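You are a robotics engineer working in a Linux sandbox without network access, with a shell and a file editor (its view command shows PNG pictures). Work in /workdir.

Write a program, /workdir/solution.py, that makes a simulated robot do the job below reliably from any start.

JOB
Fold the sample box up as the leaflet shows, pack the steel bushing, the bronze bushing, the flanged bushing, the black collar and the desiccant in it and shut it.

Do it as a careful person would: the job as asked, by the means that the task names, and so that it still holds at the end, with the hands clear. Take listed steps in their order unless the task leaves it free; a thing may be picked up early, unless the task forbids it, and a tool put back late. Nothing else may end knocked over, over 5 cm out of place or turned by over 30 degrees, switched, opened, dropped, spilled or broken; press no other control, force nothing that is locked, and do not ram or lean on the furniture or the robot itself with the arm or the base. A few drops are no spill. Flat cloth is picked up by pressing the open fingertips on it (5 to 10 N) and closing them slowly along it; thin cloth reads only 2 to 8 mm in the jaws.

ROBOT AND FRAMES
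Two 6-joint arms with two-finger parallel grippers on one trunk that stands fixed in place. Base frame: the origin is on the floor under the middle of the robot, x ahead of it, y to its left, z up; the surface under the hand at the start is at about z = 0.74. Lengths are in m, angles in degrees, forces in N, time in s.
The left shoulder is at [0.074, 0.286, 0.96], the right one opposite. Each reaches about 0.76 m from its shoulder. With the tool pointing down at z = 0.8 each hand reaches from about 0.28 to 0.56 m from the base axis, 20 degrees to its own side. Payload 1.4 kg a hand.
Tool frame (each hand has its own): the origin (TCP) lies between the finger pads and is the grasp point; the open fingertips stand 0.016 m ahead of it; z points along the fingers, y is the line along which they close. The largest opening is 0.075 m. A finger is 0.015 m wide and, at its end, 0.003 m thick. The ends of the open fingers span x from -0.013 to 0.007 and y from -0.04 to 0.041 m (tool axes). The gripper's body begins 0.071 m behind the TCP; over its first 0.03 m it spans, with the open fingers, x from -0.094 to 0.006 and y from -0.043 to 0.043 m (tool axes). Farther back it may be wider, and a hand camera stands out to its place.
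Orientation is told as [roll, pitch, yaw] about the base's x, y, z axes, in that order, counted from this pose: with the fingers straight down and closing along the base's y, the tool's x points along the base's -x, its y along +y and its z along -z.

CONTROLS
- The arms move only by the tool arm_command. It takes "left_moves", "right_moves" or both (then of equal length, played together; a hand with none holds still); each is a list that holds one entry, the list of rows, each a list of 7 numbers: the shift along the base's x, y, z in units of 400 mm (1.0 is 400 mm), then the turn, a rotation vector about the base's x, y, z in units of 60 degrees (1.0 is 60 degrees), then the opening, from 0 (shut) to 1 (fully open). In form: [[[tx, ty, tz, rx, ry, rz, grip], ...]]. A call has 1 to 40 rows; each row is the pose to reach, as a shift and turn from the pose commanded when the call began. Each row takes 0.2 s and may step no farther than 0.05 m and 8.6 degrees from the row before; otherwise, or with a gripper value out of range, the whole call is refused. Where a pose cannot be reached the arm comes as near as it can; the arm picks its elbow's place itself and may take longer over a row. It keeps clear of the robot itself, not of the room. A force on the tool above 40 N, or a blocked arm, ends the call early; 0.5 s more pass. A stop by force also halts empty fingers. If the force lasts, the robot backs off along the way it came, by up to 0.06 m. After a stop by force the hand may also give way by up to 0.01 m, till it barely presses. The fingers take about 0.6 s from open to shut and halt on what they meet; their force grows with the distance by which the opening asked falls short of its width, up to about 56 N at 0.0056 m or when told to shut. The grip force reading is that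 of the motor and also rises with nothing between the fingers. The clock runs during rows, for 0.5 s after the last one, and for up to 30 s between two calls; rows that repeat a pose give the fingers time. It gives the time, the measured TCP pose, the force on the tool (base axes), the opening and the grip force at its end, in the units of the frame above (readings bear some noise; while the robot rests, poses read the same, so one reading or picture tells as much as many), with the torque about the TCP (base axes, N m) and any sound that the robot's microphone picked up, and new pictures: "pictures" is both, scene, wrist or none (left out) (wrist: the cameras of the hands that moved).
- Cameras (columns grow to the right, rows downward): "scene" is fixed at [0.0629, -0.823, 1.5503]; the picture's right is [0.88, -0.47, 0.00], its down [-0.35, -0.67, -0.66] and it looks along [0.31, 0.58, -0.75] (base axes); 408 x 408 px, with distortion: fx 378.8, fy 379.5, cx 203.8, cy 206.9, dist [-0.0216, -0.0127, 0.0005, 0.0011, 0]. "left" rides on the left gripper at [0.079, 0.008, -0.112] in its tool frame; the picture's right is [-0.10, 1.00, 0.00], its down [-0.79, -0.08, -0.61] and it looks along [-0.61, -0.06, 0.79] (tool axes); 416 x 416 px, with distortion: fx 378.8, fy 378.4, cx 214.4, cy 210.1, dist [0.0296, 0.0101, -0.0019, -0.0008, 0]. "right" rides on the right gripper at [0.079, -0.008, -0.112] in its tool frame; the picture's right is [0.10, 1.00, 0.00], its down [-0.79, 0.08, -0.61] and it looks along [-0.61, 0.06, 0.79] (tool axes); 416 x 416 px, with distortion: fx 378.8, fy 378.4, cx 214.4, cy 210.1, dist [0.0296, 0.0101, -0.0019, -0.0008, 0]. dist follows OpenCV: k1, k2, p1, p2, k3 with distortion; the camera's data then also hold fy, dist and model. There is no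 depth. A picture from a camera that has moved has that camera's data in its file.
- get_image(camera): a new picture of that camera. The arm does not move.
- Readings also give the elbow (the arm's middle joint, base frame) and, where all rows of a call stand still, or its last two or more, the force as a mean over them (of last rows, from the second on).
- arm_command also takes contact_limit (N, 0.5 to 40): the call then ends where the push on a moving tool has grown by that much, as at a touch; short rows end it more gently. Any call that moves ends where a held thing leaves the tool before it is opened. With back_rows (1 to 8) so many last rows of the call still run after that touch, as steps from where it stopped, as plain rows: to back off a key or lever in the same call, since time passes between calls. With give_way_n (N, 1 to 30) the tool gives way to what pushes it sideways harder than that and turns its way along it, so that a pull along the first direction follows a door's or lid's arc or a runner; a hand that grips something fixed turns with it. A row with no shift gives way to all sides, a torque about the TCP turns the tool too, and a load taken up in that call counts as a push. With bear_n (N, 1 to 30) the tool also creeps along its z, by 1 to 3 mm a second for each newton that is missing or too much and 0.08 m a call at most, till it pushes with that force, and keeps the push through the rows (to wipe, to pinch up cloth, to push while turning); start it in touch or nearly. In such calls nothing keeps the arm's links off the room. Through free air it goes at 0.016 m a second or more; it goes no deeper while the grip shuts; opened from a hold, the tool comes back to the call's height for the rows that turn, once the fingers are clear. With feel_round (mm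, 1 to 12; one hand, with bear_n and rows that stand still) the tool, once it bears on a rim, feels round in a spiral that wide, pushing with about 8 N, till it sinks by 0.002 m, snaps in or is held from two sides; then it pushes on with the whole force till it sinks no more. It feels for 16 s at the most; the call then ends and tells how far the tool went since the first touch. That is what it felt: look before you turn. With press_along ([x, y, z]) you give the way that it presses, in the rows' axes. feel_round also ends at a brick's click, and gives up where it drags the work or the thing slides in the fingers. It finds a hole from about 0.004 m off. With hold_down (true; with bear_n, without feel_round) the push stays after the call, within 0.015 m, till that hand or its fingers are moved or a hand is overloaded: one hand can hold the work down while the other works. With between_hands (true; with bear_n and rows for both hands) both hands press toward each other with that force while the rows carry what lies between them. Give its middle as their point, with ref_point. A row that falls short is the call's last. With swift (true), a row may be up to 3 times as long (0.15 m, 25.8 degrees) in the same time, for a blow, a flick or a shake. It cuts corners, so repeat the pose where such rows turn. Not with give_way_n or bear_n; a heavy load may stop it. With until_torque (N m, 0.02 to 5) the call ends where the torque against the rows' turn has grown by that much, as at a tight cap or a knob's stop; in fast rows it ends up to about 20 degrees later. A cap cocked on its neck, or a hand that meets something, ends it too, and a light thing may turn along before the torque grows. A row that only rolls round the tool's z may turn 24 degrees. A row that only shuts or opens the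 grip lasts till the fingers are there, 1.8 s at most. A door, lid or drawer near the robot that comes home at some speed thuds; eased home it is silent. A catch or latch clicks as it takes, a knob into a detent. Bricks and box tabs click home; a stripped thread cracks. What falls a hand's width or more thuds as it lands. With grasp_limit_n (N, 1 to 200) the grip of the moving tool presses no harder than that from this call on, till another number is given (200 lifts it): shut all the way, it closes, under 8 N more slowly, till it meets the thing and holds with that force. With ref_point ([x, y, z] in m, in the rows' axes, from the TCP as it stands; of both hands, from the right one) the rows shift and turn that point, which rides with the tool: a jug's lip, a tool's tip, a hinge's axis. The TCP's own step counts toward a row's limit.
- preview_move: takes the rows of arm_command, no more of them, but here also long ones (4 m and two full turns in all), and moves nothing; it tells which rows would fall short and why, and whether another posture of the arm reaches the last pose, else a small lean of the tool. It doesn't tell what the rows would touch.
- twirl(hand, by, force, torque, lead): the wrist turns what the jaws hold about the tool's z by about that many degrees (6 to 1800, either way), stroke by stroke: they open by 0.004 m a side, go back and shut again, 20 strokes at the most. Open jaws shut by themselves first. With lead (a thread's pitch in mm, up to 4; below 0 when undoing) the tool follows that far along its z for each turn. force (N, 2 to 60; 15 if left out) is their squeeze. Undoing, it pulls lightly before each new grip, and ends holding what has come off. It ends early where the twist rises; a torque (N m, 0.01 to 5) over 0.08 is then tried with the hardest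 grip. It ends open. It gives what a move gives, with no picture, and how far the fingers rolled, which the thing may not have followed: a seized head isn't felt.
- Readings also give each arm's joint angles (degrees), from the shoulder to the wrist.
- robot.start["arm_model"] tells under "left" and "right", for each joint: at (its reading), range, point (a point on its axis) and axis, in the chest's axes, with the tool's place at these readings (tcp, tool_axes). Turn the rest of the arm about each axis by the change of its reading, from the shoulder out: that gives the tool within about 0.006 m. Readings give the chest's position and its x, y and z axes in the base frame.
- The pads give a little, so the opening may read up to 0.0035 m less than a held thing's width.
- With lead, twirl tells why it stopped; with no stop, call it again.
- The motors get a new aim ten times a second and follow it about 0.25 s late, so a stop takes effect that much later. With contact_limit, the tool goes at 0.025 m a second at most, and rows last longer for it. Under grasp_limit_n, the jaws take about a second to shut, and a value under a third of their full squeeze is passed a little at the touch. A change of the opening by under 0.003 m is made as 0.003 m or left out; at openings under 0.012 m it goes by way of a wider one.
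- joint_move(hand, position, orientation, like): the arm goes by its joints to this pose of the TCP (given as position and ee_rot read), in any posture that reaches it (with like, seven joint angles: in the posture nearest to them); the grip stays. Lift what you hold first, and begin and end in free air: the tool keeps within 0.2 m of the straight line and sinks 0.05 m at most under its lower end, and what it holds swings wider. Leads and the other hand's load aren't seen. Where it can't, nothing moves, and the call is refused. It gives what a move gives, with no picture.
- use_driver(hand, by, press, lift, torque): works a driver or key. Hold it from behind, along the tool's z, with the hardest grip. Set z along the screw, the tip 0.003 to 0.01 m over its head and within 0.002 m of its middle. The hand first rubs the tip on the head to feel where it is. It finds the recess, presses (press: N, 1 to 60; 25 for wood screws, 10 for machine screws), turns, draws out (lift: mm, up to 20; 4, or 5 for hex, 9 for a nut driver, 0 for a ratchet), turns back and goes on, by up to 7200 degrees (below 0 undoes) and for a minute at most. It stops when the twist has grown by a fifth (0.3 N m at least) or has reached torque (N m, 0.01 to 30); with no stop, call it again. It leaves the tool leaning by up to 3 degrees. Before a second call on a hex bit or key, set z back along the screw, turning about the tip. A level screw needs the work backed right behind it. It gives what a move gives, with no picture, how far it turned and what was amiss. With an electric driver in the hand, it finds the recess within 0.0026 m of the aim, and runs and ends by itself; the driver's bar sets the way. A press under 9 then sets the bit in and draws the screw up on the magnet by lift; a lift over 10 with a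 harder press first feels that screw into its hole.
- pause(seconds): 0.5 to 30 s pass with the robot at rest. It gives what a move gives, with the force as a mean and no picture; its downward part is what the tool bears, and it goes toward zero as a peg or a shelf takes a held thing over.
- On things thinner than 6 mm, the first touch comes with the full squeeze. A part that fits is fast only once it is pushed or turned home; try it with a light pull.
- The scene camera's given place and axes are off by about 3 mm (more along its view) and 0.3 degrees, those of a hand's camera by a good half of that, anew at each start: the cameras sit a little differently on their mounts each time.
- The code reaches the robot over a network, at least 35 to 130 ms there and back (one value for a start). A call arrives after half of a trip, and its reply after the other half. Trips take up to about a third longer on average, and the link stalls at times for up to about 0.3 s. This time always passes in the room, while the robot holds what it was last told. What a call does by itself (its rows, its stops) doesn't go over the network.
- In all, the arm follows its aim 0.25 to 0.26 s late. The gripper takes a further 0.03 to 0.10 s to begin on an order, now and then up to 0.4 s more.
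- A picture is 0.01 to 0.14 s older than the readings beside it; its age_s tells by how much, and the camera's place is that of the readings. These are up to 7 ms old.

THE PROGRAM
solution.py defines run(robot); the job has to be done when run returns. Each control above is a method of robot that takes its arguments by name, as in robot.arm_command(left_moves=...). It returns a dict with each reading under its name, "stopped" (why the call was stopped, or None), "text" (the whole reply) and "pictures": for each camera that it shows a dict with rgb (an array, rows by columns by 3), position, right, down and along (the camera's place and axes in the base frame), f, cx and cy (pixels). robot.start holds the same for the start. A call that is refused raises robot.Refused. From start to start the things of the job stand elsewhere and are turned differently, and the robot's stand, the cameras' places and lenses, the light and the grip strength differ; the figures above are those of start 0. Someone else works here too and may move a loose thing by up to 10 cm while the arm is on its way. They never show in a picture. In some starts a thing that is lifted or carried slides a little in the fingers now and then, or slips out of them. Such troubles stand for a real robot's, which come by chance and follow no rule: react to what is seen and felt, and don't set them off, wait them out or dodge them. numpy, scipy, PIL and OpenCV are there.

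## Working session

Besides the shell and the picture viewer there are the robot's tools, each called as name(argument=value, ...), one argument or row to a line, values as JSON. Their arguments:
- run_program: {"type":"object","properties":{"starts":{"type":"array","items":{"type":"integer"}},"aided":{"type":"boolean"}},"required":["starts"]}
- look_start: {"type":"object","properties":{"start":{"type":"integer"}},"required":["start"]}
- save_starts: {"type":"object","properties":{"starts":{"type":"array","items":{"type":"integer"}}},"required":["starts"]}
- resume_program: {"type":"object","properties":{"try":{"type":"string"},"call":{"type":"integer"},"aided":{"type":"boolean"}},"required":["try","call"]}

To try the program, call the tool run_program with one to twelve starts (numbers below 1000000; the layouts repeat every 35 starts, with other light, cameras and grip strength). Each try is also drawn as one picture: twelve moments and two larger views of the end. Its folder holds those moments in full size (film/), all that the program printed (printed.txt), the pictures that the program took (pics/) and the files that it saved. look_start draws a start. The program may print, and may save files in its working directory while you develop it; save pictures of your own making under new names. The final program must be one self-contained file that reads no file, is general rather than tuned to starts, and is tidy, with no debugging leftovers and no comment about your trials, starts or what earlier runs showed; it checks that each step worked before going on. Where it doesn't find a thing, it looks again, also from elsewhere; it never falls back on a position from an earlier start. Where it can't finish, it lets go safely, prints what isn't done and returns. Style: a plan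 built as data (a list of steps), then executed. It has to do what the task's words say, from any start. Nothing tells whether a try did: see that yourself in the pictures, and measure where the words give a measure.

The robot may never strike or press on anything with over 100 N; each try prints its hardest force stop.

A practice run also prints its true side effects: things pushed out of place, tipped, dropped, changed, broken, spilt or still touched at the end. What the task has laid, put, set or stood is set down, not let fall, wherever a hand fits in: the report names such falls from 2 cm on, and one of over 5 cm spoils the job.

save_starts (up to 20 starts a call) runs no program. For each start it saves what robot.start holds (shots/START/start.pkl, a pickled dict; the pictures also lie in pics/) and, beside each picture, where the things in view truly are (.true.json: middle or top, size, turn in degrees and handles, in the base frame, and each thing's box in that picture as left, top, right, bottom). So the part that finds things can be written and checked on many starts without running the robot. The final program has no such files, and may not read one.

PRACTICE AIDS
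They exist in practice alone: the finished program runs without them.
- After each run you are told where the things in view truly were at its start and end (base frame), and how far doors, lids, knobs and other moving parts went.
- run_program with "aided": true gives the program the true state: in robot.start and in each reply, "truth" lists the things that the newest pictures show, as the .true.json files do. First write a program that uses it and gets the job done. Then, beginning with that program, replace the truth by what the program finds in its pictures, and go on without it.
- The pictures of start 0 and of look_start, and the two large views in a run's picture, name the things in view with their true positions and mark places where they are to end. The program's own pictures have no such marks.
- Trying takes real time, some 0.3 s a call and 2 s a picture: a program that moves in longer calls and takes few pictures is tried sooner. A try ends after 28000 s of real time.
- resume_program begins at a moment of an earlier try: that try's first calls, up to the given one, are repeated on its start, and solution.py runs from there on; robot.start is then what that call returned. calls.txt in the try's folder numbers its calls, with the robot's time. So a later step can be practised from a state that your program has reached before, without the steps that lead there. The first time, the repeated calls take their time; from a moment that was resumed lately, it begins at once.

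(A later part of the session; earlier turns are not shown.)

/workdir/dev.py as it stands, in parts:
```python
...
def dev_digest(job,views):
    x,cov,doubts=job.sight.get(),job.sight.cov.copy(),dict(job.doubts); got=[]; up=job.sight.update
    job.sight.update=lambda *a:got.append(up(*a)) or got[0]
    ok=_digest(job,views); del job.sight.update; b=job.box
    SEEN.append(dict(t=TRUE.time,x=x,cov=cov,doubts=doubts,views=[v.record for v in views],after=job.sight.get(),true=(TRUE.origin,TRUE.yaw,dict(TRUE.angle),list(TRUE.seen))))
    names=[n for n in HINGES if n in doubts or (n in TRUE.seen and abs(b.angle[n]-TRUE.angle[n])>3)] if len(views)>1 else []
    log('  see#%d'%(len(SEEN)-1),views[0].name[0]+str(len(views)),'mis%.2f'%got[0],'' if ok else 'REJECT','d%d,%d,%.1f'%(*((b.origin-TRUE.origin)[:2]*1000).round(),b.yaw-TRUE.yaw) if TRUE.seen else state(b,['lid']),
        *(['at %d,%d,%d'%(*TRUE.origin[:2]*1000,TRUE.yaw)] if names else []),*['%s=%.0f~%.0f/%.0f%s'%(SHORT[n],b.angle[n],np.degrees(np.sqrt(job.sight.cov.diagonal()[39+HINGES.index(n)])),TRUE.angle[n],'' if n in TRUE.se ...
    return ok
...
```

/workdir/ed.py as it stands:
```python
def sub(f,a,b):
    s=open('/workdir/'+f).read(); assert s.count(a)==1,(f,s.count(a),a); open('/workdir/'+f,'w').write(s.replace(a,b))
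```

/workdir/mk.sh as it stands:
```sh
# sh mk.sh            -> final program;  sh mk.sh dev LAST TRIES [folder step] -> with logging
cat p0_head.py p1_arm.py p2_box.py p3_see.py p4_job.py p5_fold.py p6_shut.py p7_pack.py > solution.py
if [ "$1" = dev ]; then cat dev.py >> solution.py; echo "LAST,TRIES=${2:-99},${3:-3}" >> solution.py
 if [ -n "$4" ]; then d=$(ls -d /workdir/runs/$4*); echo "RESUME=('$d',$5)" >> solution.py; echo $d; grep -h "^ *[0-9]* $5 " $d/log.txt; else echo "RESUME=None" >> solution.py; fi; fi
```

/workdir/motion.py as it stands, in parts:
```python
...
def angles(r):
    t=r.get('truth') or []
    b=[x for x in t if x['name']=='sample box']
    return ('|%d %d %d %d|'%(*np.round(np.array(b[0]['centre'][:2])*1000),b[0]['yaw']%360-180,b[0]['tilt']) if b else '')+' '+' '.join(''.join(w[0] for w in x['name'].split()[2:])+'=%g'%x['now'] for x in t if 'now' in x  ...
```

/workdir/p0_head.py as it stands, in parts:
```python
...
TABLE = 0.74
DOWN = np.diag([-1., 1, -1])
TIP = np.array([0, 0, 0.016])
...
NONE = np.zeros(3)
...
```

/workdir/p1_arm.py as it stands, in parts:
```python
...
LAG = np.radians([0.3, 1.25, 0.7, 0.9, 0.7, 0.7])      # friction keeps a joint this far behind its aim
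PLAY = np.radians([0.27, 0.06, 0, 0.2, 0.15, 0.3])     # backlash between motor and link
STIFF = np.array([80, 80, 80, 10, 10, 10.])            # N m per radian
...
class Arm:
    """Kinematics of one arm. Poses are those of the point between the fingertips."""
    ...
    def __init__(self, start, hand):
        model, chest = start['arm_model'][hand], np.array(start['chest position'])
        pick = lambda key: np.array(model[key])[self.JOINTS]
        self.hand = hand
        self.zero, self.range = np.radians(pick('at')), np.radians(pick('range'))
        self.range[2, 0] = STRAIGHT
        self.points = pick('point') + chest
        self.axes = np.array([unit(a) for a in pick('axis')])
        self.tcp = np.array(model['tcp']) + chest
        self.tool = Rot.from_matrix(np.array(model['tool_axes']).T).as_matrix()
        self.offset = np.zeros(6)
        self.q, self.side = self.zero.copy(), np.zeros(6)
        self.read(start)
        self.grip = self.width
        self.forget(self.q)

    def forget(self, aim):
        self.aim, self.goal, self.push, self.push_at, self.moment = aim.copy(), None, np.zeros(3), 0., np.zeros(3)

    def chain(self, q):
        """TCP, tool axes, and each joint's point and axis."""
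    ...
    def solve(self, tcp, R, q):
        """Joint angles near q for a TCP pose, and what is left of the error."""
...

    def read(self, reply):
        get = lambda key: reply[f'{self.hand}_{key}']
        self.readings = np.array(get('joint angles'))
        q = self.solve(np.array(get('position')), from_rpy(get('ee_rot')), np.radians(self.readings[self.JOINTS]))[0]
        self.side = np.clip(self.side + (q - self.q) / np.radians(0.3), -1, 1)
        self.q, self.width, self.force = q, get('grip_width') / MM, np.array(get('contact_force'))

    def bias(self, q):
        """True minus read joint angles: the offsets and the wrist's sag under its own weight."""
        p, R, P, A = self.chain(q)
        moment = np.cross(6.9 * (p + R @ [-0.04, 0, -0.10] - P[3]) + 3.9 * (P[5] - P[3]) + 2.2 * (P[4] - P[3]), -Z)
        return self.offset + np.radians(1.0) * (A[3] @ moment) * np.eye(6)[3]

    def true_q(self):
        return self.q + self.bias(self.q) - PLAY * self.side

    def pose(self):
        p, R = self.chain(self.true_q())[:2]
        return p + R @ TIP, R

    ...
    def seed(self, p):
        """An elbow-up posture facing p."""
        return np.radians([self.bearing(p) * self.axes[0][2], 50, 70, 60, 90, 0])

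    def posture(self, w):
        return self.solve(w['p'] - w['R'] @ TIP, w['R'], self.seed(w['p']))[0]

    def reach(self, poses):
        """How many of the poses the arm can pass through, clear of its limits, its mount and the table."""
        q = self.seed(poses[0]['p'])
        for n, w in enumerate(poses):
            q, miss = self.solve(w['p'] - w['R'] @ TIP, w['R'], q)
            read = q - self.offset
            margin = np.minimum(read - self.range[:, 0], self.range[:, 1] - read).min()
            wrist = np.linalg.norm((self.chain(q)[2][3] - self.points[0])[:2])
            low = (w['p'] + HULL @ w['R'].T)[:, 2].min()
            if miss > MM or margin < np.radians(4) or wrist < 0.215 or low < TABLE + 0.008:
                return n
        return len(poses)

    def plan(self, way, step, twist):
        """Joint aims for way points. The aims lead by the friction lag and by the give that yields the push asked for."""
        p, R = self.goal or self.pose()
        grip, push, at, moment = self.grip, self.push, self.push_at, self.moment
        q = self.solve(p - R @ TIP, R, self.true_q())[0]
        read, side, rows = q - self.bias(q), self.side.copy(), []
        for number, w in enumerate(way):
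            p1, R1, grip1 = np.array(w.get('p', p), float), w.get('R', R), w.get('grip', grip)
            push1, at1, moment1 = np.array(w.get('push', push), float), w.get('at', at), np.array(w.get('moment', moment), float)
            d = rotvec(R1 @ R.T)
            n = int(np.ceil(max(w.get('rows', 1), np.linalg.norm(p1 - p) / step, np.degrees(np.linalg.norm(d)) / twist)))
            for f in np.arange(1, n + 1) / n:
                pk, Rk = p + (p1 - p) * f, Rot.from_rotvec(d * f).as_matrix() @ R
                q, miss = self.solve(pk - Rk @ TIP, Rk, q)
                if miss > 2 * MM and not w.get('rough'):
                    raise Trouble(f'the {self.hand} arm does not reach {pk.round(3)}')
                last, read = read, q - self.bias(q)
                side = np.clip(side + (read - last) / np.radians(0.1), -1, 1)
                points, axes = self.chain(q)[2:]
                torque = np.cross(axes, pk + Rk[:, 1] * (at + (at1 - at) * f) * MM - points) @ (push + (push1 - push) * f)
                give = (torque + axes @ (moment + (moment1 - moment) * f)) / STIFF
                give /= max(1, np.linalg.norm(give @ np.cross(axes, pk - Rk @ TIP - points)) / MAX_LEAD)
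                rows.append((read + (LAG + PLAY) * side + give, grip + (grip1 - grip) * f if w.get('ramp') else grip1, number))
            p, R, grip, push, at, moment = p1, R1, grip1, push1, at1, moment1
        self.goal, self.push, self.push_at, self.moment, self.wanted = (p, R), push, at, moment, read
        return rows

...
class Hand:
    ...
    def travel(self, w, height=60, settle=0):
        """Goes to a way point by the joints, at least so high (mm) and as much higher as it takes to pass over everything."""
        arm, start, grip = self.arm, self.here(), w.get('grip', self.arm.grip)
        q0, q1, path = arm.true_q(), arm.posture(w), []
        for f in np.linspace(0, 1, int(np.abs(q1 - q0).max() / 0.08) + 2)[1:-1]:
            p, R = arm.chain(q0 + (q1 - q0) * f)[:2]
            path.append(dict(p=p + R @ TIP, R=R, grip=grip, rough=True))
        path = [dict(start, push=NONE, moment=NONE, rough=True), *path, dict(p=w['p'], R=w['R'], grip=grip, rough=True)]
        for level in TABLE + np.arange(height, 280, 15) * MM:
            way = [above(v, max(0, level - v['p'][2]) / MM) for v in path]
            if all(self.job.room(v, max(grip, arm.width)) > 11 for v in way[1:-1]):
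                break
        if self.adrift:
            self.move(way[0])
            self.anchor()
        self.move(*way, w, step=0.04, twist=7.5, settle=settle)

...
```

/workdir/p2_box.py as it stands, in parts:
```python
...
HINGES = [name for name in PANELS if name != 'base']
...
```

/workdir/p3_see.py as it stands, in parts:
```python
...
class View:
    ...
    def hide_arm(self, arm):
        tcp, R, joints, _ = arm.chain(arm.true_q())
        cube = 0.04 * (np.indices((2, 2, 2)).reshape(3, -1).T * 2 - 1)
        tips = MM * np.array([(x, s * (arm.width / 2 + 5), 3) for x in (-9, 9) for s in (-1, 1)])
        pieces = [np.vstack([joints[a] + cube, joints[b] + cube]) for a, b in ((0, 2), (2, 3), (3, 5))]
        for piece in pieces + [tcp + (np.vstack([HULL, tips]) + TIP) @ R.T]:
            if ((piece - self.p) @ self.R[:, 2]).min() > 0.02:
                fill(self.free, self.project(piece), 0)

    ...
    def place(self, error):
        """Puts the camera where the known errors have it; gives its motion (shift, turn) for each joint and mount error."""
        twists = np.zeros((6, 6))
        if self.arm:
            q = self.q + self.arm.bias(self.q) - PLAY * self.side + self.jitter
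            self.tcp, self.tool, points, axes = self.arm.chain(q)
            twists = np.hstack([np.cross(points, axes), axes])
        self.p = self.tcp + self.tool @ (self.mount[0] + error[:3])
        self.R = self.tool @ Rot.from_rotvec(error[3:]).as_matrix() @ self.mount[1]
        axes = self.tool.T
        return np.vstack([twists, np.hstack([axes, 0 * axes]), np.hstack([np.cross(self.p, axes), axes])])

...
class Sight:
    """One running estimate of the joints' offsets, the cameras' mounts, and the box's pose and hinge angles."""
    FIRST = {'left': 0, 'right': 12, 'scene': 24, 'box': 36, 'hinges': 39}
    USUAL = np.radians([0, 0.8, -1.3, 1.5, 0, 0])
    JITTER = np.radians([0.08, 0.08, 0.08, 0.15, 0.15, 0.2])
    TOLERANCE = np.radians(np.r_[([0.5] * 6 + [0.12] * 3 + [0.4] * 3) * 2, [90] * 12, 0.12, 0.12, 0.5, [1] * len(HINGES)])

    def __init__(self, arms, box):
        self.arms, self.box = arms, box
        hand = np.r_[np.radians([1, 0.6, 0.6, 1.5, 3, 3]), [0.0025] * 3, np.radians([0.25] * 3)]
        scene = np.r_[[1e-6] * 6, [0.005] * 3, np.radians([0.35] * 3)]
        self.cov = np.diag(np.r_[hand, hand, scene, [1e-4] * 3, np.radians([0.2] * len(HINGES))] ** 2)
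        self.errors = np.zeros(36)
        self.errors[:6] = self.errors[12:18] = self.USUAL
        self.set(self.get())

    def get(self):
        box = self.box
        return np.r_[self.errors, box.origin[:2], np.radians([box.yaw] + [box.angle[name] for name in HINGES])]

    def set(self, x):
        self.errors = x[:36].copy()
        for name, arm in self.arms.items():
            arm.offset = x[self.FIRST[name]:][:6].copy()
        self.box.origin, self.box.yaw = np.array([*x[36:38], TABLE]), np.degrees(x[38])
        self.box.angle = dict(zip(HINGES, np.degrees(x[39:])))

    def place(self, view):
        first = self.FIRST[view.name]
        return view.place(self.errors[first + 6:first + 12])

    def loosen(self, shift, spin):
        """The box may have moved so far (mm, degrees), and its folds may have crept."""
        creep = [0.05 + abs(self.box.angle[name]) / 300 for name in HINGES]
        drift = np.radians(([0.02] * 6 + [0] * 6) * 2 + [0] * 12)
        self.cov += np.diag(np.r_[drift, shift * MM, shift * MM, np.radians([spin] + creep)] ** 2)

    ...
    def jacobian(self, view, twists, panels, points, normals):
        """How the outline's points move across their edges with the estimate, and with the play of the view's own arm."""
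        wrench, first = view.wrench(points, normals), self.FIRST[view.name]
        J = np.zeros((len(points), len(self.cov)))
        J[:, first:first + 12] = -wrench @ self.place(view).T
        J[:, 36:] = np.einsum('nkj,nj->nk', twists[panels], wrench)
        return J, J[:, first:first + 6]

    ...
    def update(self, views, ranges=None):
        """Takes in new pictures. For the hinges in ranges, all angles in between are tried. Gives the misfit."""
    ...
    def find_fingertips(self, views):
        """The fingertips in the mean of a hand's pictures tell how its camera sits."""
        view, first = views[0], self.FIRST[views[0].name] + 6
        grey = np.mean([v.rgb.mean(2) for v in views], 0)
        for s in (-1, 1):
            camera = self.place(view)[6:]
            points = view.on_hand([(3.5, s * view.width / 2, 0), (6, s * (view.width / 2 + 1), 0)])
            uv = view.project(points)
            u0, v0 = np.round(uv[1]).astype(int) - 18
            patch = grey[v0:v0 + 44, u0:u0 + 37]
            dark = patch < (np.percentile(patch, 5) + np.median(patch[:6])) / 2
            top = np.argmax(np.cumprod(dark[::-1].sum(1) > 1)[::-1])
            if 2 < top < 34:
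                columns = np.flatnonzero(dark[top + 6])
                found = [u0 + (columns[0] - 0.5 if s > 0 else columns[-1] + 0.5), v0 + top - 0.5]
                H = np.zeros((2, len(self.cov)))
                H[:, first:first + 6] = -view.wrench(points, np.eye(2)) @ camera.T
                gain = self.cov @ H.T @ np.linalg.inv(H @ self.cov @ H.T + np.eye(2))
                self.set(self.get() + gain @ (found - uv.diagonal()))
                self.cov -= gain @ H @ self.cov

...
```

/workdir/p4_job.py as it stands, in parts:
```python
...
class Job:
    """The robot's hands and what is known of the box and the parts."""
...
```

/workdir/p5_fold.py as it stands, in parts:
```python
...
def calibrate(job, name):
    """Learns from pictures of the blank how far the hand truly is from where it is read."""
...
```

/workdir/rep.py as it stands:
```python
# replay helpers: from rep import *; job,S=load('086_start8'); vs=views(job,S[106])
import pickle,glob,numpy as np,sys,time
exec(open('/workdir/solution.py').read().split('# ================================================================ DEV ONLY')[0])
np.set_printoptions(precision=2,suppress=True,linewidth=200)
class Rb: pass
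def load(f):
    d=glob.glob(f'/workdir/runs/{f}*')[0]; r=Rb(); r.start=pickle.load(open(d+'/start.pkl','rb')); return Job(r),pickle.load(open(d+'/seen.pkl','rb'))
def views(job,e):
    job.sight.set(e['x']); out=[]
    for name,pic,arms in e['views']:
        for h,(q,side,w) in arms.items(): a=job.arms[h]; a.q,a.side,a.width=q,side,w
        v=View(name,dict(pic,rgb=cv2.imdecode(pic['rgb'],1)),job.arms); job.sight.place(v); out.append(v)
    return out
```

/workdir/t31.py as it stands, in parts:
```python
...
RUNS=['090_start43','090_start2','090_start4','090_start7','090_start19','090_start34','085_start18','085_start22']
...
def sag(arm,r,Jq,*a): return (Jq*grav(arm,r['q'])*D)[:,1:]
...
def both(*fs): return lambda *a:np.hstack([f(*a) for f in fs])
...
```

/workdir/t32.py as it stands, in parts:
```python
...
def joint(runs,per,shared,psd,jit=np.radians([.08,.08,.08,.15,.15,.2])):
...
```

```bash
cd /workdir; cat > t34.py <<'E'
from t32 import *
from scipy.optimize import least_squares
f=both(lambda *a:sag(*a)[:,[0,2]],play)
sets,S,s,sd,chi=joint(RUNS,shift,f,[30,30,30]); print('chi %.2f'%np.median(chi),s.round(2))
def ref(arm,v):
    sg=1 if arm.hand=='left' else -1
    p=np.array([v[0],sg*v[1],v[2]]); return arm.solve(p,DOWN,arm.seed(p))[0]
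def res(v,show=0):
    out=[]
    for (d,h,arm,rows),x in zip(sets,S):
        q=ref(arm,v); e=(arm.chain(q+x[:6])[0]-arm.chain(q)[0])*1000+x[12:]-[0,0,v[3]*100]
        if show: print(d[4:],h[0],e.round(1),np.degrees(x[:6]).round(1),np.degrees(q).round(0))
        out+=list(e*(1 if h=='right' else 0.4))
    return out
r=least_squares(res,[0.37,0.3,0.95,0]); print(r.x.round(3)); res(r.x,1)
print([ (d,np.array(pickle.load(open(f'runs/{d}/start.pkl','rb'))['chest position']).round(3)) for d in RUNS])
E
python3 t34.py
```

```text
chi 5.13 [0.08 0.67 0.14 0.05 0.03 0.07 0.09 0.05]
[0.43 0.3  0.95 0.04]
start43 r [0.3 0.3 1.4] [ 0.5 -1.1  0.1 -1.   1.3 -2.4] [ 0. 32. 70. 78. 90.  0.]
start43 l [-2.   5.3 -2.2] [ 0.3 -1.5 -0.4 -2.9  0.9  3.2] [ 0. 32. 70. 78. 90.  0.]
start2 r [0.8 0.9 1.7] [ 0.7 -1.4  0.4 -0.1  2.4 -0.6] [ 0. 32. 70. 78. 90.  0.]
start2 l [-1.   2.6 -0.4] [ 0.2 -1.7  1.9  0.   1.9 -0.8] [ 0. 32. 70. 78. 90.  0.]
start4 r [-1.5  0.7 -1.5] [ 0.3 -1.2 -0.4 -4.7  1.7  2.5] [ 0. 32. 70. 78. 90.  0.]
start4 l [-2.8  1.8 -1.1] [ 0.2 -1.8  0.7  0.1  1.4  3. ] [ 0. 32. 70. 78. 90.  0.]
start7 r [0.5 0.1 1.9] [ 0.8 -1.1 -0.2 -0.6  2.4  0.4] [ 0. 32. 70. 78. 90.  0.]
start7 l [-1.   0.8  0. ] [ 0.  -1.8  1.5  0.4  1.1 -1.8] [ 0. 32. 70. 78. 90.  0.]
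start19 r [ 0.3 -0.7 -2.1] [-0.3 -1.4  0.6 -2.1 -1.6 -1.7] [ 0. 32. 70. 78. 90.  0.]
start19 l [-2.4  1.8 -2.6] [-0.5 -0.5  0.4  0.9 -0.5  0.3] [ 0. 32. 70. 78. 90.  0.]
start34 r [ 1.1 -0.4  0.3] [ 0.8 -1.2  0.1  2.8  2.  -4.2] [ 0. 32. 70. 78. 90.  0.]
start34 l [-0.3  1.   1.3] [ 0.3 -1.6  1.  -0.2  1.9  1.1] [ 0. 32. 70. 78. 90.  0.]
start18 r [0.1 0.8 0.4] [-0.2 -1.1  0.8  0.8 -1.2  3.8] [ 0. 32. 70. 78. 90.  0.]
start18 l [-2.9  1.7  0.1] [-0.2 -1.3  0.4 -0.7  0.3  1.1] [ 0. 32. 70. 78. 90.  0.]
start22 r [ 1.1 -0.7 -1.2] [ 0.3 -1.5  0.6  2.1  1.3 -0.1] [ 0. 32. 70. 78. 90.  0.]
start22 l [-1.1 -0.4 -0.9] [-0.2 -1.4  1.1  0.4  0.  -1. ] [ 0. 32. 70. 78. 90.  0.]
[('090_start43', array([-0.  , -0.  ,  0.96])), ('090_start2', array([0.  , 0.  , 0.96])), ('090_start4', array([-0.  , -0.  ,  0.96])), ('090_start7', array([-0.  ,  0.  ,  0.96])), ('090_start19', array([-0.  ,  0.  ,  0.96])), ('090_start34', array([-0.  ,  0.  ,  0.96])), ('085_start18', array([-0.  , -0.  ,  0.96])), ('085_start22', array([-0.  , -0.  ,  0.96]))]
```

```bash
cd /workdir; grep -h "body\|meet" runs/090_*/log.txt | cut -c1-260 | sort | uniq -c | sort -rn | head -8; grep -n "cut\|TROUBLE" runs/090_start4/log.txt | cut -c1-200 | head -20; awk '/22 pack/,0' runs/090_start43/log.txt | cut -c1-150 | head -30
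```

```text
      1 2527   cut ['attempt', 'let_go', 'persist'] row 1 (row 1: the arm would meet the robot's body; short by 0.009 m and 2.0 degrees)
      1 2526   cut ['lock_front', 'roll_in', 'persist'] row 1 (row 1: the arm would meet the robot's body; short by 0.013 m and 4.0 degrees)
      1 2526   TROUBLE row 1 (row 1: the arm would meet the robot's body; short by 0.013 m and 4.0 degrees)
      1 2525   cut ['lock_front', 'roll_in', 'persist'] row 4 (row 4: the arm would meet the robot's body; short by 0.003 m and 5.0 degrees)
      1 2426   cut ['attempt', 'let_go', 'persist'] row 1 (row 1: the arm would meet the robot's body; short by 0.009 m and 1.0 degrees)
      1 2425   cut ['lock_front', 'roll_in', 'persist'] row 1 (row 1: the arm would meet the robot's body; short by 0.012 m and 4.0 degrees)
      1 2425   TROUBLE row 1 (row 1: the arm would meet the robot's body; short by 0.012 m and 4.0 degrees)
      1 2424   cut ['lock_front', 'roll_in', 'persist'] row 5 (row 5: the arm would meet the robot's body; short by 0.003 m and 4.0 degrees)
34: 391   cut ['fold_up', 'bend', 'persist'] stopped in row 17 (right hand): the force on the tool passed its limit at 40 N (the readings are from after the stop); the commanded pose is now the m
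70:1187   TROUBLE the near side does not stay up
91:1673   cut ['fold_up', 'sweep', 'persist'] stopped in row 23 (right hand): the force on the tool passed its limit at 40 N (the readings are from after the stop); the commanded pose is now the m
128:2322   cut ['lock_front', 'roll_in', 'persist'] row 6 (row 6: the arm would meet the robot's body; short by 0.003 m and 4.0 degrees)
129:2323   cut ['lock_front', 'roll_in', 'persist'] row 1 (row 1: the arm would meet the robot's body; short by 0.011 m and 3.0 degrees)
130:2323   TROUBLE row 1 (row 1: the arm would meet the robot's body; short by 0.011 m and 3.0 degrees)
131:2324   cut ['attempt', 'let_go', 'persist'] row 1 (row 1: the arm would meet the robot's body; short by 0.009 m and 1.0 degrees)
137:2424   cut ['lock_front', 'roll_in', 'persist'] row 5 (row 5: the arm would meet the robot's body; short by 0.003 m and 4.0 degrees)
138:2425   cut ['lock_front', 'roll_in', 'persist'] row 1 (row 1: the arm would meet the robot's body; short by 0.012 m and 4.0 degrees)
139:2425   TROUBLE row 1 (row 1: the arm would meet the robot's body; short by 0.012 m and 4.0 degrees)
140:2426   cut ['attempt', 'let_go', 'persist'] row 1 (row 1: the arm would meet the robot's body; short by 0.009 m and 1.0 degrees)
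146:2525   cut ['lock_front', 'roll_in', 'persist'] row 4 (row 4: the arm would meet the robot's body; short by 0.003 m and 5.0 degrees)
147:2526   cut ['lock_front', 'roll_in', 'persist'] row 1 (row 1: the arm would meet the robot's body; short by 0.013 m and 4.0 degrees)
148:2526   TROUBLE row 1 (row 1: the arm would meet the robot's body; short by 0.013 m and 4.0 degrees)
149:2527   cut ['attempt', 'let_go', 'persist'] row 1 (row 1: the arm would meet the robot's body; short by 0.009 m and 2.0 degrees)
3247 22 pack the flanged bushing call 1205 
3259   part#142 l flang -
3276   parts#143 r3 steel:9,-7 bronz:7,-10 flang:- black:- desic:-
3284   parts#144 l1 flang:- black:15,-8 desic:12,-4
3287   parts#145 l2 flang:- black:15,-8 desic:9,-6
3291   parts#146 l3 flang:8,-12 black:15,-8 desic:9,-6
3295   parts#147 l4 flang:8,-12 black:15,-8 desic:9,-6
3305   part#148 l flang 17,-12 moved 8
3305   TROUBLE the flanged bushing is out of reach
3329   see#149 r3 mis0.02  d7,-10,-0.7
3329   TROUBLE the flanged bushing is out of reach
3354   see#150 r3 mis0.03  d8,-9,-0.7 at 384,-218,-3 top=88~2/83 in=91~2/96
3354   TROUBLE the flanged bushing is out of reach
```

```bash
cd /workdir
cp -r p*.py old/ 2>/dev/null; cat > e.py <<'E'
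from ed import sub
f='p1_arm.py'
sub(f,"PLAY = np.radians([0.27, 0.06, 0, 0.2, 0.15, 0.3])     # backlash between motor and link","PLAY = np.radians([0.15, 0.04, 0.04, 0.07, 0.1, 0.06])  # backlash between motor and link\nHOME = np.radians([0, 32, 70, 78, 90, 0])              # in this posture the TCP is where it is read, whatever the offsets")
sub(f,"""        self.offset = np.zeros(6)
""","""        self.home, _, points, axes = self.chain(HOME)
        self.levers = np.cross(axes, self.home - points)
        self.calibrate(np.zeros(6))
""")
sub(f,"""    def forget(self, aim):""","""    def calibrate(self, offset):
        self.offset, self.shift = offset.copy(), self.home - self.chain(HOME + offset)[0]

    def forget(self, aim):""")
sub(f,"""    def read(self, reply):""","""    def true_chain(self, q):
        tcp, R, points, axes = self.chain(q)
        return tcp + self.shift, R, points + self.shift, axes

    def true_solve(self, p, R, q):
        return self.solve(p - R @ TIP - self.shift, R, q)

    def read(self, reply):""")
sub(f,"np.radians(1.0) * (A[3]","np.radians(0.6) * (A[3]")
sub(f,"        p, R = self.chain(self.true_q())[:2]\n","        p, R = self.true_chain(self.true_q())[:2]\n")
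sub(f,"return self.solve(w['p'] - w['R'] @ TIP, w['R'], self.seed(w['p']))[0]","return self.true_solve(w['p'], w['R'], self.seed(w['p']))[0]")
sub(f,"q, miss = self.solve(w['p'] - w['R'] @ TIP, w['R'], q)","q, miss = self.true_solve(w['p'], w['R'], q)")
sub(f,"q = self.solve(p - R @ TIP, R, self.true_q())[0]","q = self.true_solve(p, R, self.true_q())[0]")
sub(f,"q, miss = self.solve(pk - Rk @ TIP, Rk, q)","q, miss = self.true_solve(pk, Rk, q)")
sub(f,"points, axes = self.chain(q)[2:]","points, axes = self.true_chain(q)[2:]")
sub(f,"            p, R = arm.chain(q0 + (q1 - q0) * f)[:2]","            p, R = arm.true_chain(q0 + (q1 - q0) * f)[:2]")
f='p3_see.py'
sub(f,"tcp, R, joints, _ = arm.chain(arm.true_q())","tcp, R, joints, _ = arm.true_chain(arm.true_q())")
sub(f,'''gives its motion (shift, turn) for each joint and mount error."""
        twists = np.zeros((6, 6))''','''gives its motion with each offset, mount error and joint."""
        offsets = joints = np.zeros((6, 6))''')
sub(f,"""self.tcp, self.tool, points, axes = self.arm.chain(q)
            twists = np.hstack([np.cross(points, axes), axes])""","""self.tcp, self.tool, points, axes = self.arm.true_chain(q)
            offsets, joints = (np.hstack([np.cross(points, axes) - lever, axes]) for lever in (self.arm.levers, 0))""")
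sub(f,"np.vstack([twists, np.hstack([axes, 0 * axes]), np.hstack([np.cross(self.p, axes), axes])])","np.vstack([offsets, np.hstack([axes, 0 * axes]), np.hstack([np.cross(self.p, axes), axes]), joints])")
sub(f,"    USUAL = np.radians([0, 0.8, -1.3, 1.5, 0, 0])\n","")
sub(f,"np.radians([1, 0.6, 0.6, 1.5, 3, 3])","np.radians([0.7, 0.6, 0.9, 2.5, 2.5, 3])")
sub(f,"""        self.errors[:6] = self.errors[12:18] = self.USUAL
        self.set(self.get())
""","")
sub(f,"arm.offset = x[self.FIRST[name]:][:6].copy()","arm.calibrate(x[self.FIRST[name]:][:6])")
sub(f,"""        J = np.zeros((len(points), len(self.cov)))
        J[:, first:first + 12] = -wrench @ self.place(view).T
""","""        J, own = np.zeros((len(points), len(self.cov))), -wrench @ self.place(view).T
        J[:, first:first + 12] = own[:, :12]
""")
sub(f,"return J, J[:, first:first + 6]","return J, own[:, 12:]")
sub(f,"camera = self.place(view)[6:]","camera = self.place(view)[6:12]")
E
python3 e.py; sh mk.sh; cat > t35.py <<'E'
# replay of the calibration steps from the start prior
from rep import *
for d in sys.argv[1:]:
    r=Rb(); r.start=pickle.load(open(f'runs/{d}/start.pkl','rb')); job=Job(r); S=pickle.load(open(f'runs/{d}/seen.pkl','rb')); last=None; out=[]
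    for k,e in enumerate(S[:16]):
        if 'true' not in e: continue
        x=job.sight.get(); e2=dict(e,x=x.copy())
        if last is None: e2['x'][36:]=e['x'][36:]; job.sight.loosen(20,6)
        else:
            e2['x'][36:]+=e['x'][36:]-last['after'][36:]; mv=np.linalg.norm((e['x']-last['after'])[36:38]); job.sight.loosen(*((20,5) if mv>1e-4 else (1,.3)))
        vs=views(job,e2); last=e
        if len(vs)>=7: job.sight.find_fingertips(vs)
        m=job.sight.update(vs); b=job.box
        if len(vs)>=7 or k==15: out.append('%s%d mis%.2f d%s %.1f'%(vs[0].name[0],len(vs),m,((b.origin-e['true'][0])[:2]*1000).round(1),b.yaw-e['true'][1]))
    print(d,*out,'R',np.degrees(job.right.arm.offset).round(1),'L',np.degrees(job.left.arm.offset).round(1))
E
python3 t35.py 090_start4 090_start43 090_start2 085_start18 & python3 t35.py 090_start7 090_start19 090_start34 085_start22; wait
```

```text
090_start4 r8 mis0.01 d[ 1.9 -0.4] -0.2 l8 mis0.02 d[ 1.  -3.3] 0.1 R [ 0.4  0.1 -0.8 -4.7  1.6  2.6] L [ 0.1  0.4  0.5 -0.7  1.3  3.1]
090_start43 r8 mis0.01 d[-0.5 -1.5] -0.5 l8 mis0.02 d[-0.9 -4.3] 0.2 r2 mis0.02 d[ 2.4 -2.2] -0.1 R [ 0.5 -0.1  0.3 -1.6  1.5 -2.3] L [ 0.2  1.   0.3 -4.2  0.7  3.5]
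090_start2 r8 mis0.02 d[-0.7 -1.7] -0.9 l8 mis0.03 d[-3.1 -3.7] -0.2 r1 mis0.00 d[-2.2 -3.8] -0.4 R [ 0.5 -0.2  1.1 -1.2  2.5 -0.4] L [ 0.5  0.4  1.4 -0.4  1.9 -0.5]
085_start18 r8 mis0.01 d[-0.9  1.4] 0.4 l8 mis0.03 d[ 0.3 -3.4] 0.2 r1 mis0.00 d[ 0.3 -2.7] 0.2 R [-0.2 -0.2  0.6  0.9 -1.2  3.6] L [-0.2  0.7  1.  -2.   0.1  1.4]
090_start7 r8 mis0.02 d[ 1.6 -0.6] -0.9 l8 mis0.02 d[-1.5 -2.4] 0.1 r2 mis0.03 d[ 1.7 -1.4] -0.6 R [ 0.6  0.2 -0.3 -1.   2.5  0.6] L [ 0.1  0.5  1.4 -0.5  1.1 -1.5]
090_start19 r8 mis0.01 d[0.1 0.6] 0.1 l8 mis0.02 d[-0.4 -3.5] -0.0 R [-0.2 -0.5  0.5 -2.3 -1.5 -1.5] L [-0.6  1.4  1.3 -0.7 -0.7  0.3]
090_start34 r8 mis0.01 d[-1.5  0.5] -0.8 l8 mis0.02 d[-1.8 -1.4] 0.0 s1 mis0.05 d[ 2.5 -2.8] -0.4 R [ 0.8  0.3 -0.   2.1  2.  -4. ] L [ 0.4  0.2  1.1 -0.8  1.8  1.4]
085_start22 r8 mis0.02 d[-0.5  0.8] -0.3 l8 mis0.03 d[-1.8 -1.7] -0.2 r2 mis0.03 d[-0.5  0.8] -0.4 R [ 0.1  0.1  0.7  1.2  1.2 -0.1] L [ 0.2  0.6  1.2 -0.5  0.  -0.8]
```

```bash
cd /workdir; grep -n "36\|39\|12\b" p3_see.py | sed -n 1,60p | cut -c1-170; grep -n "39\|36" dev.py | cut -c1-60
```

```text
132:        uv, step = self.project(points), max(0.5, reach / 12)
154:        return np.array([np.percentile(row[seen], 35) if seen.sum() > 12 else np.nan for row, seen in zip(change, bare)])
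205:    FIRST = {'left': 0, 'right': 12, 'scene': 24, 'box': 36, 'hinges': 39}
207:    TOLERANCE = np.radians(np.r_[([0.5] * 6 + [0.12] * 3 + [0.4] * 3) * 2, [90] * 12, 0.12, 0.12, 0.5, [1] * len(HINGES)])
214:        self.errors = np.zeros(36)
221:        self.errors = x[:36].copy()
224:        self.box.origin, self.box.yaw = np.array([*x[36:38], TABLE]), np.degrees(x[38])
225:        self.box.angle = dict(zip(HINGES, np.degrees(x[39:])))
229:        return view.place(self.errors[first + 6:first + 12])
234:        drift = np.radians(([0.02] * 6 + [0] * 6) * 2 + [0] * 12)
239:        k, self.box.angle[name] = 39 + HINGES.index(name), angle
259:        J[:, first:first + 12] = own[:, :12]
260:        J[:, 36:] = np.einsum('nkj,nj->nk', twists[panels], wrench)
261:        return J, own[:, 12:]
269:            J, play = (part / 3 for part in self.jacobian(view, twists, *view.outline(frames, 12)))
277:    def fit(self, views, reaches=(36, 24, 14, 8, 5, 3, 3)):
333:                prior[39 + HINGES.index(name)] = np.radians(other)
348:            camera = self.place(view)[6:12]
49:        *(['at %d,%d,%d'%(*TRUE.origin[:2]*1000,TRUE.yaw)
```

```bash
cd /workdir; cat > e.py <<'E'
from ed import sub
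f='p1_arm.py'
sub(f,"        self.calibrate(np.zeros(6))","        self.calibrate(np.zeros(6), NONE)")
sub(f,"""    def calibrate(self, offset):
        self.offset, self.shift = offset.copy(), self.home - self.chain(HOME + offset)[0]""","""    def calibrate(self, offset, stray):
        self.offset, self.shift = offset.copy(), stray + self.home - self.chain(HOME + offset)[0]""")
sub(f,"the TCP is where it is read, whatever the offsets","the TCP is about where it is read, whatever the offsets")
f='p3_see.py'
sub(f,"gives its motion with each offset, mount error and joint.","gives its motion with each of them and with each joint.")
sub(f,"np.vstack([offsets, np.hstack([axes, 0 * axes]), np.hstack([np.cross(self.p, axes), axes]), joints])","np.vstack([offsets, np.eye(3, 6), np.hstack([axes, 0 * axes]), np.hstack([np.cross(self.p, axes), axes]), joints])")
sub(f,'''    """One running estimate of the joints' offsets, the cameras' mounts, and the box's pose and hinge angles."""
    FIRST = {'left': 0, 'right': 12, 'scene': 24, 'box': 36, 'hinges': 39}''','''    """One running estimate: for each camera its arm's joint offsets and shift and its mount; then the box's pose and hinges."""
    FIRST, BOX, FOLDS = {'left': 0, 'right': 15, 'scene': 30}, 45, 48''')
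sub(f,"([0.5] * 6 + [0.12] * 3 + [0.4] * 3) * 2, [90] * 12,","([0.5] * 6 + [0.12] * 6 + [0.4] * 3) * 2, [90] * 15,")
sub(f,"[0.0025] * 3, np.radians([0.25] * 3)]","[0.0015] * 3, [0.0025] * 3, np.radians([0.25] * 3)]")
sub(f,"np.r_[[1e-6] * 6,","np.r_[[1e-6] * 9,")
sub(f,"np.zeros(36)","np.zeros(self.BOX)")
sub(f,"""        self.errors = x[:36].copy()
""","""        self.errors, pose, folds = np.split(x.copy(), [self.BOX, self.FOLDS])
""")
sub(f,"arm.calibrate(x[self.FIRST[name]:][:6])","arm.calibrate(*np.split(x[self.FIRST[name]:][:9], [6]))")
sub(f,"np.array([*x[36:38], TABLE]), np.degrees(x[38])","np.array([*pose[:2], TABLE]), np.degrees(pose[2])")
sub(f,"np.degrees(x[39:])","np.degrees(folds)")
sub(f,"self.errors[first + 6:first + 12]","self.errors[first + 9:first + 15]")
sub(f,"([0.02] * 6 + [0] * 6) * 2 + [0] * 12","([0.02] * 6 + [0] * 9) * 2 + [0] * 15")
sub(f,"= 39 + HINGES.index(name), angle","= self.FOLDS + HINGES.index(name), angle")
sub(f,"J[:, first:first + 12] = own[:, :12]","J[:, first:first + 15] = own[:, :15]")
sub(f,"J[:, 36:] =","J[:, self.BOX:] =")
sub(f,"own[:, 12:]","own[:, 15:]")
sub(f,"prior[39 + HINGES","prior[self.FOLDS + HINGES")
sub(f,"self.FIRST[views[0].name] + 6","self.FIRST[views[0].name] + 9")
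sub(f,"self.place(view)[6:12]","self.place(view)[9:15]")
sub('dev.py',"39+HINGES","48+HINGES")
sub('t35.py',"e2['x'][36:]=e['x'][36:]","e2['x'][45:]=e['x'][36:]")
sub('t35.py',"e2['x'][36:]+=","e2['x'][45:]+=")
sub('t35.py',"'L',np.degrees(job.left.arm.offset).round(1))","'L',np.degrees(job.left.arm.offset).round(1),(job.sight.errors[[21,22,23,6,7,8]]*1000).round(1))")
E
python3 e.py; sh mk.sh; python3 t35.py 090_start4 090_start43 090_start2 085_start18 & python3 t35.py 090_start7 090_start19 090_start34 085_start22; wait
```

```text
090_start7 r8 mis0.02 d[ 1.4 -0.6] -0.9 l8 mis0.02 d[-1.4 -2.2] 0.0 r2 mis0.03 d[ 1.8 -1.8] -0.7 R [ 0.5  0.2 -0.3 -1.1  2.5  0.5] L [ 0.1  0.3  1.1 -0.2  1.1 -1.6] [ 0.1 -0.9 -0.5  0.1  1.1 -1.8]
090_start19 r8 mis0.02 d[-0.2  0.4] 0.1 l8 mis0.02 d[-0.5 -3. ] -0.2 R [-0.2 -0.4  0.5 -2.2 -1.5 -1.5] L [-0.5  0.9  1.  -0.2 -0.6  0.3] [-0.4 -0.7 -1.4  0.2  0.6 -2.9]
090_start34 r8 mis0.01 d[-1.6  0.4] -0.8 l8 mis0.02 d[-1.8 -1.6] -0.1 s1 mis0.06 d[ 2.5 -3.1] -0.5 R [ 0.6  0.3  0.1  2.   2.  -4.1] L [ 0.4  0.2  0.8 -0.6  1.9  1.2] [-0.1 -1.1 -0.6  0.   1.1 -1.1]
085_start22 r8 mis0.02 d[-1.   0.7] -0.3 l8 mis0.03 d[-2.2 -1.4] -0.2 r2 mis0.03 d[-0.9  1. ] -0.5 R [ 0.1  0.2  0.8  0.9  1.2 -0.1] L [ 0.2  0.4  1.  -0.3  0.  -0.9] [ 0.4 -0.3 -1.5 -0.3  0.7 -2. ]
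090_start4 r8 mis0.01 d[ 1.9 -0.9] -0.2 l8 mis0.02 d[ 0.8 -3. ] -0.0 R [ 0.3  0.1 -0.7 -4.9  1.7  2.6] L [ 0.2  0.3  0.5 -0.6  1.4  3. ] [-0.3 -0.7 -1.4  0.2  0.6 -1.2]
090_start43 r8 mis0.01 d[-0.7 -1.6] -0.5 l8 mis0.02 d[-0.5 -4. ] 0.1 r2 mis0.02 d[ 2.7 -2.6] -0.3 R [ 0.3 -0.1  0.2 -1.5  1.5 -2.4] L [ 0.2  0.6 -0.2 -3.7  0.7  3.3] [ 0.1 -1.4 -0.3  0.1  1.4 -2. ]
090_start2 r8 mis0.02 d[-0.6 -1.8] -0.9 l8 mis0.03 d[-2.8 -3.4] -0.3 r1 mis0.00 d[-2.  -3.8] -0.5 R [ 0.4 -0.1  0.9 -1.1  2.5 -0.5] L [ 0.5  0.2  1.1 -0.   1.9 -0.7] [ 0.1 -1.  -0.2 -0.1  1.  -1.6]
085_start18 r8 mis0.01 d[-1.9  1. ] 0.5 l8 mis0.03 d[-0.5 -2.9] 0.0 r1 mis0.00 d[-0.6 -2.5] 0.0 R [-0.3 -0.   0.9  0.5 -1.2  3.6] L [-0.   0.5  0.7 -1.7  0.2  1.3] [ 0.2 -0.7 -1.5 -0.2  1.1 -1.7]
```

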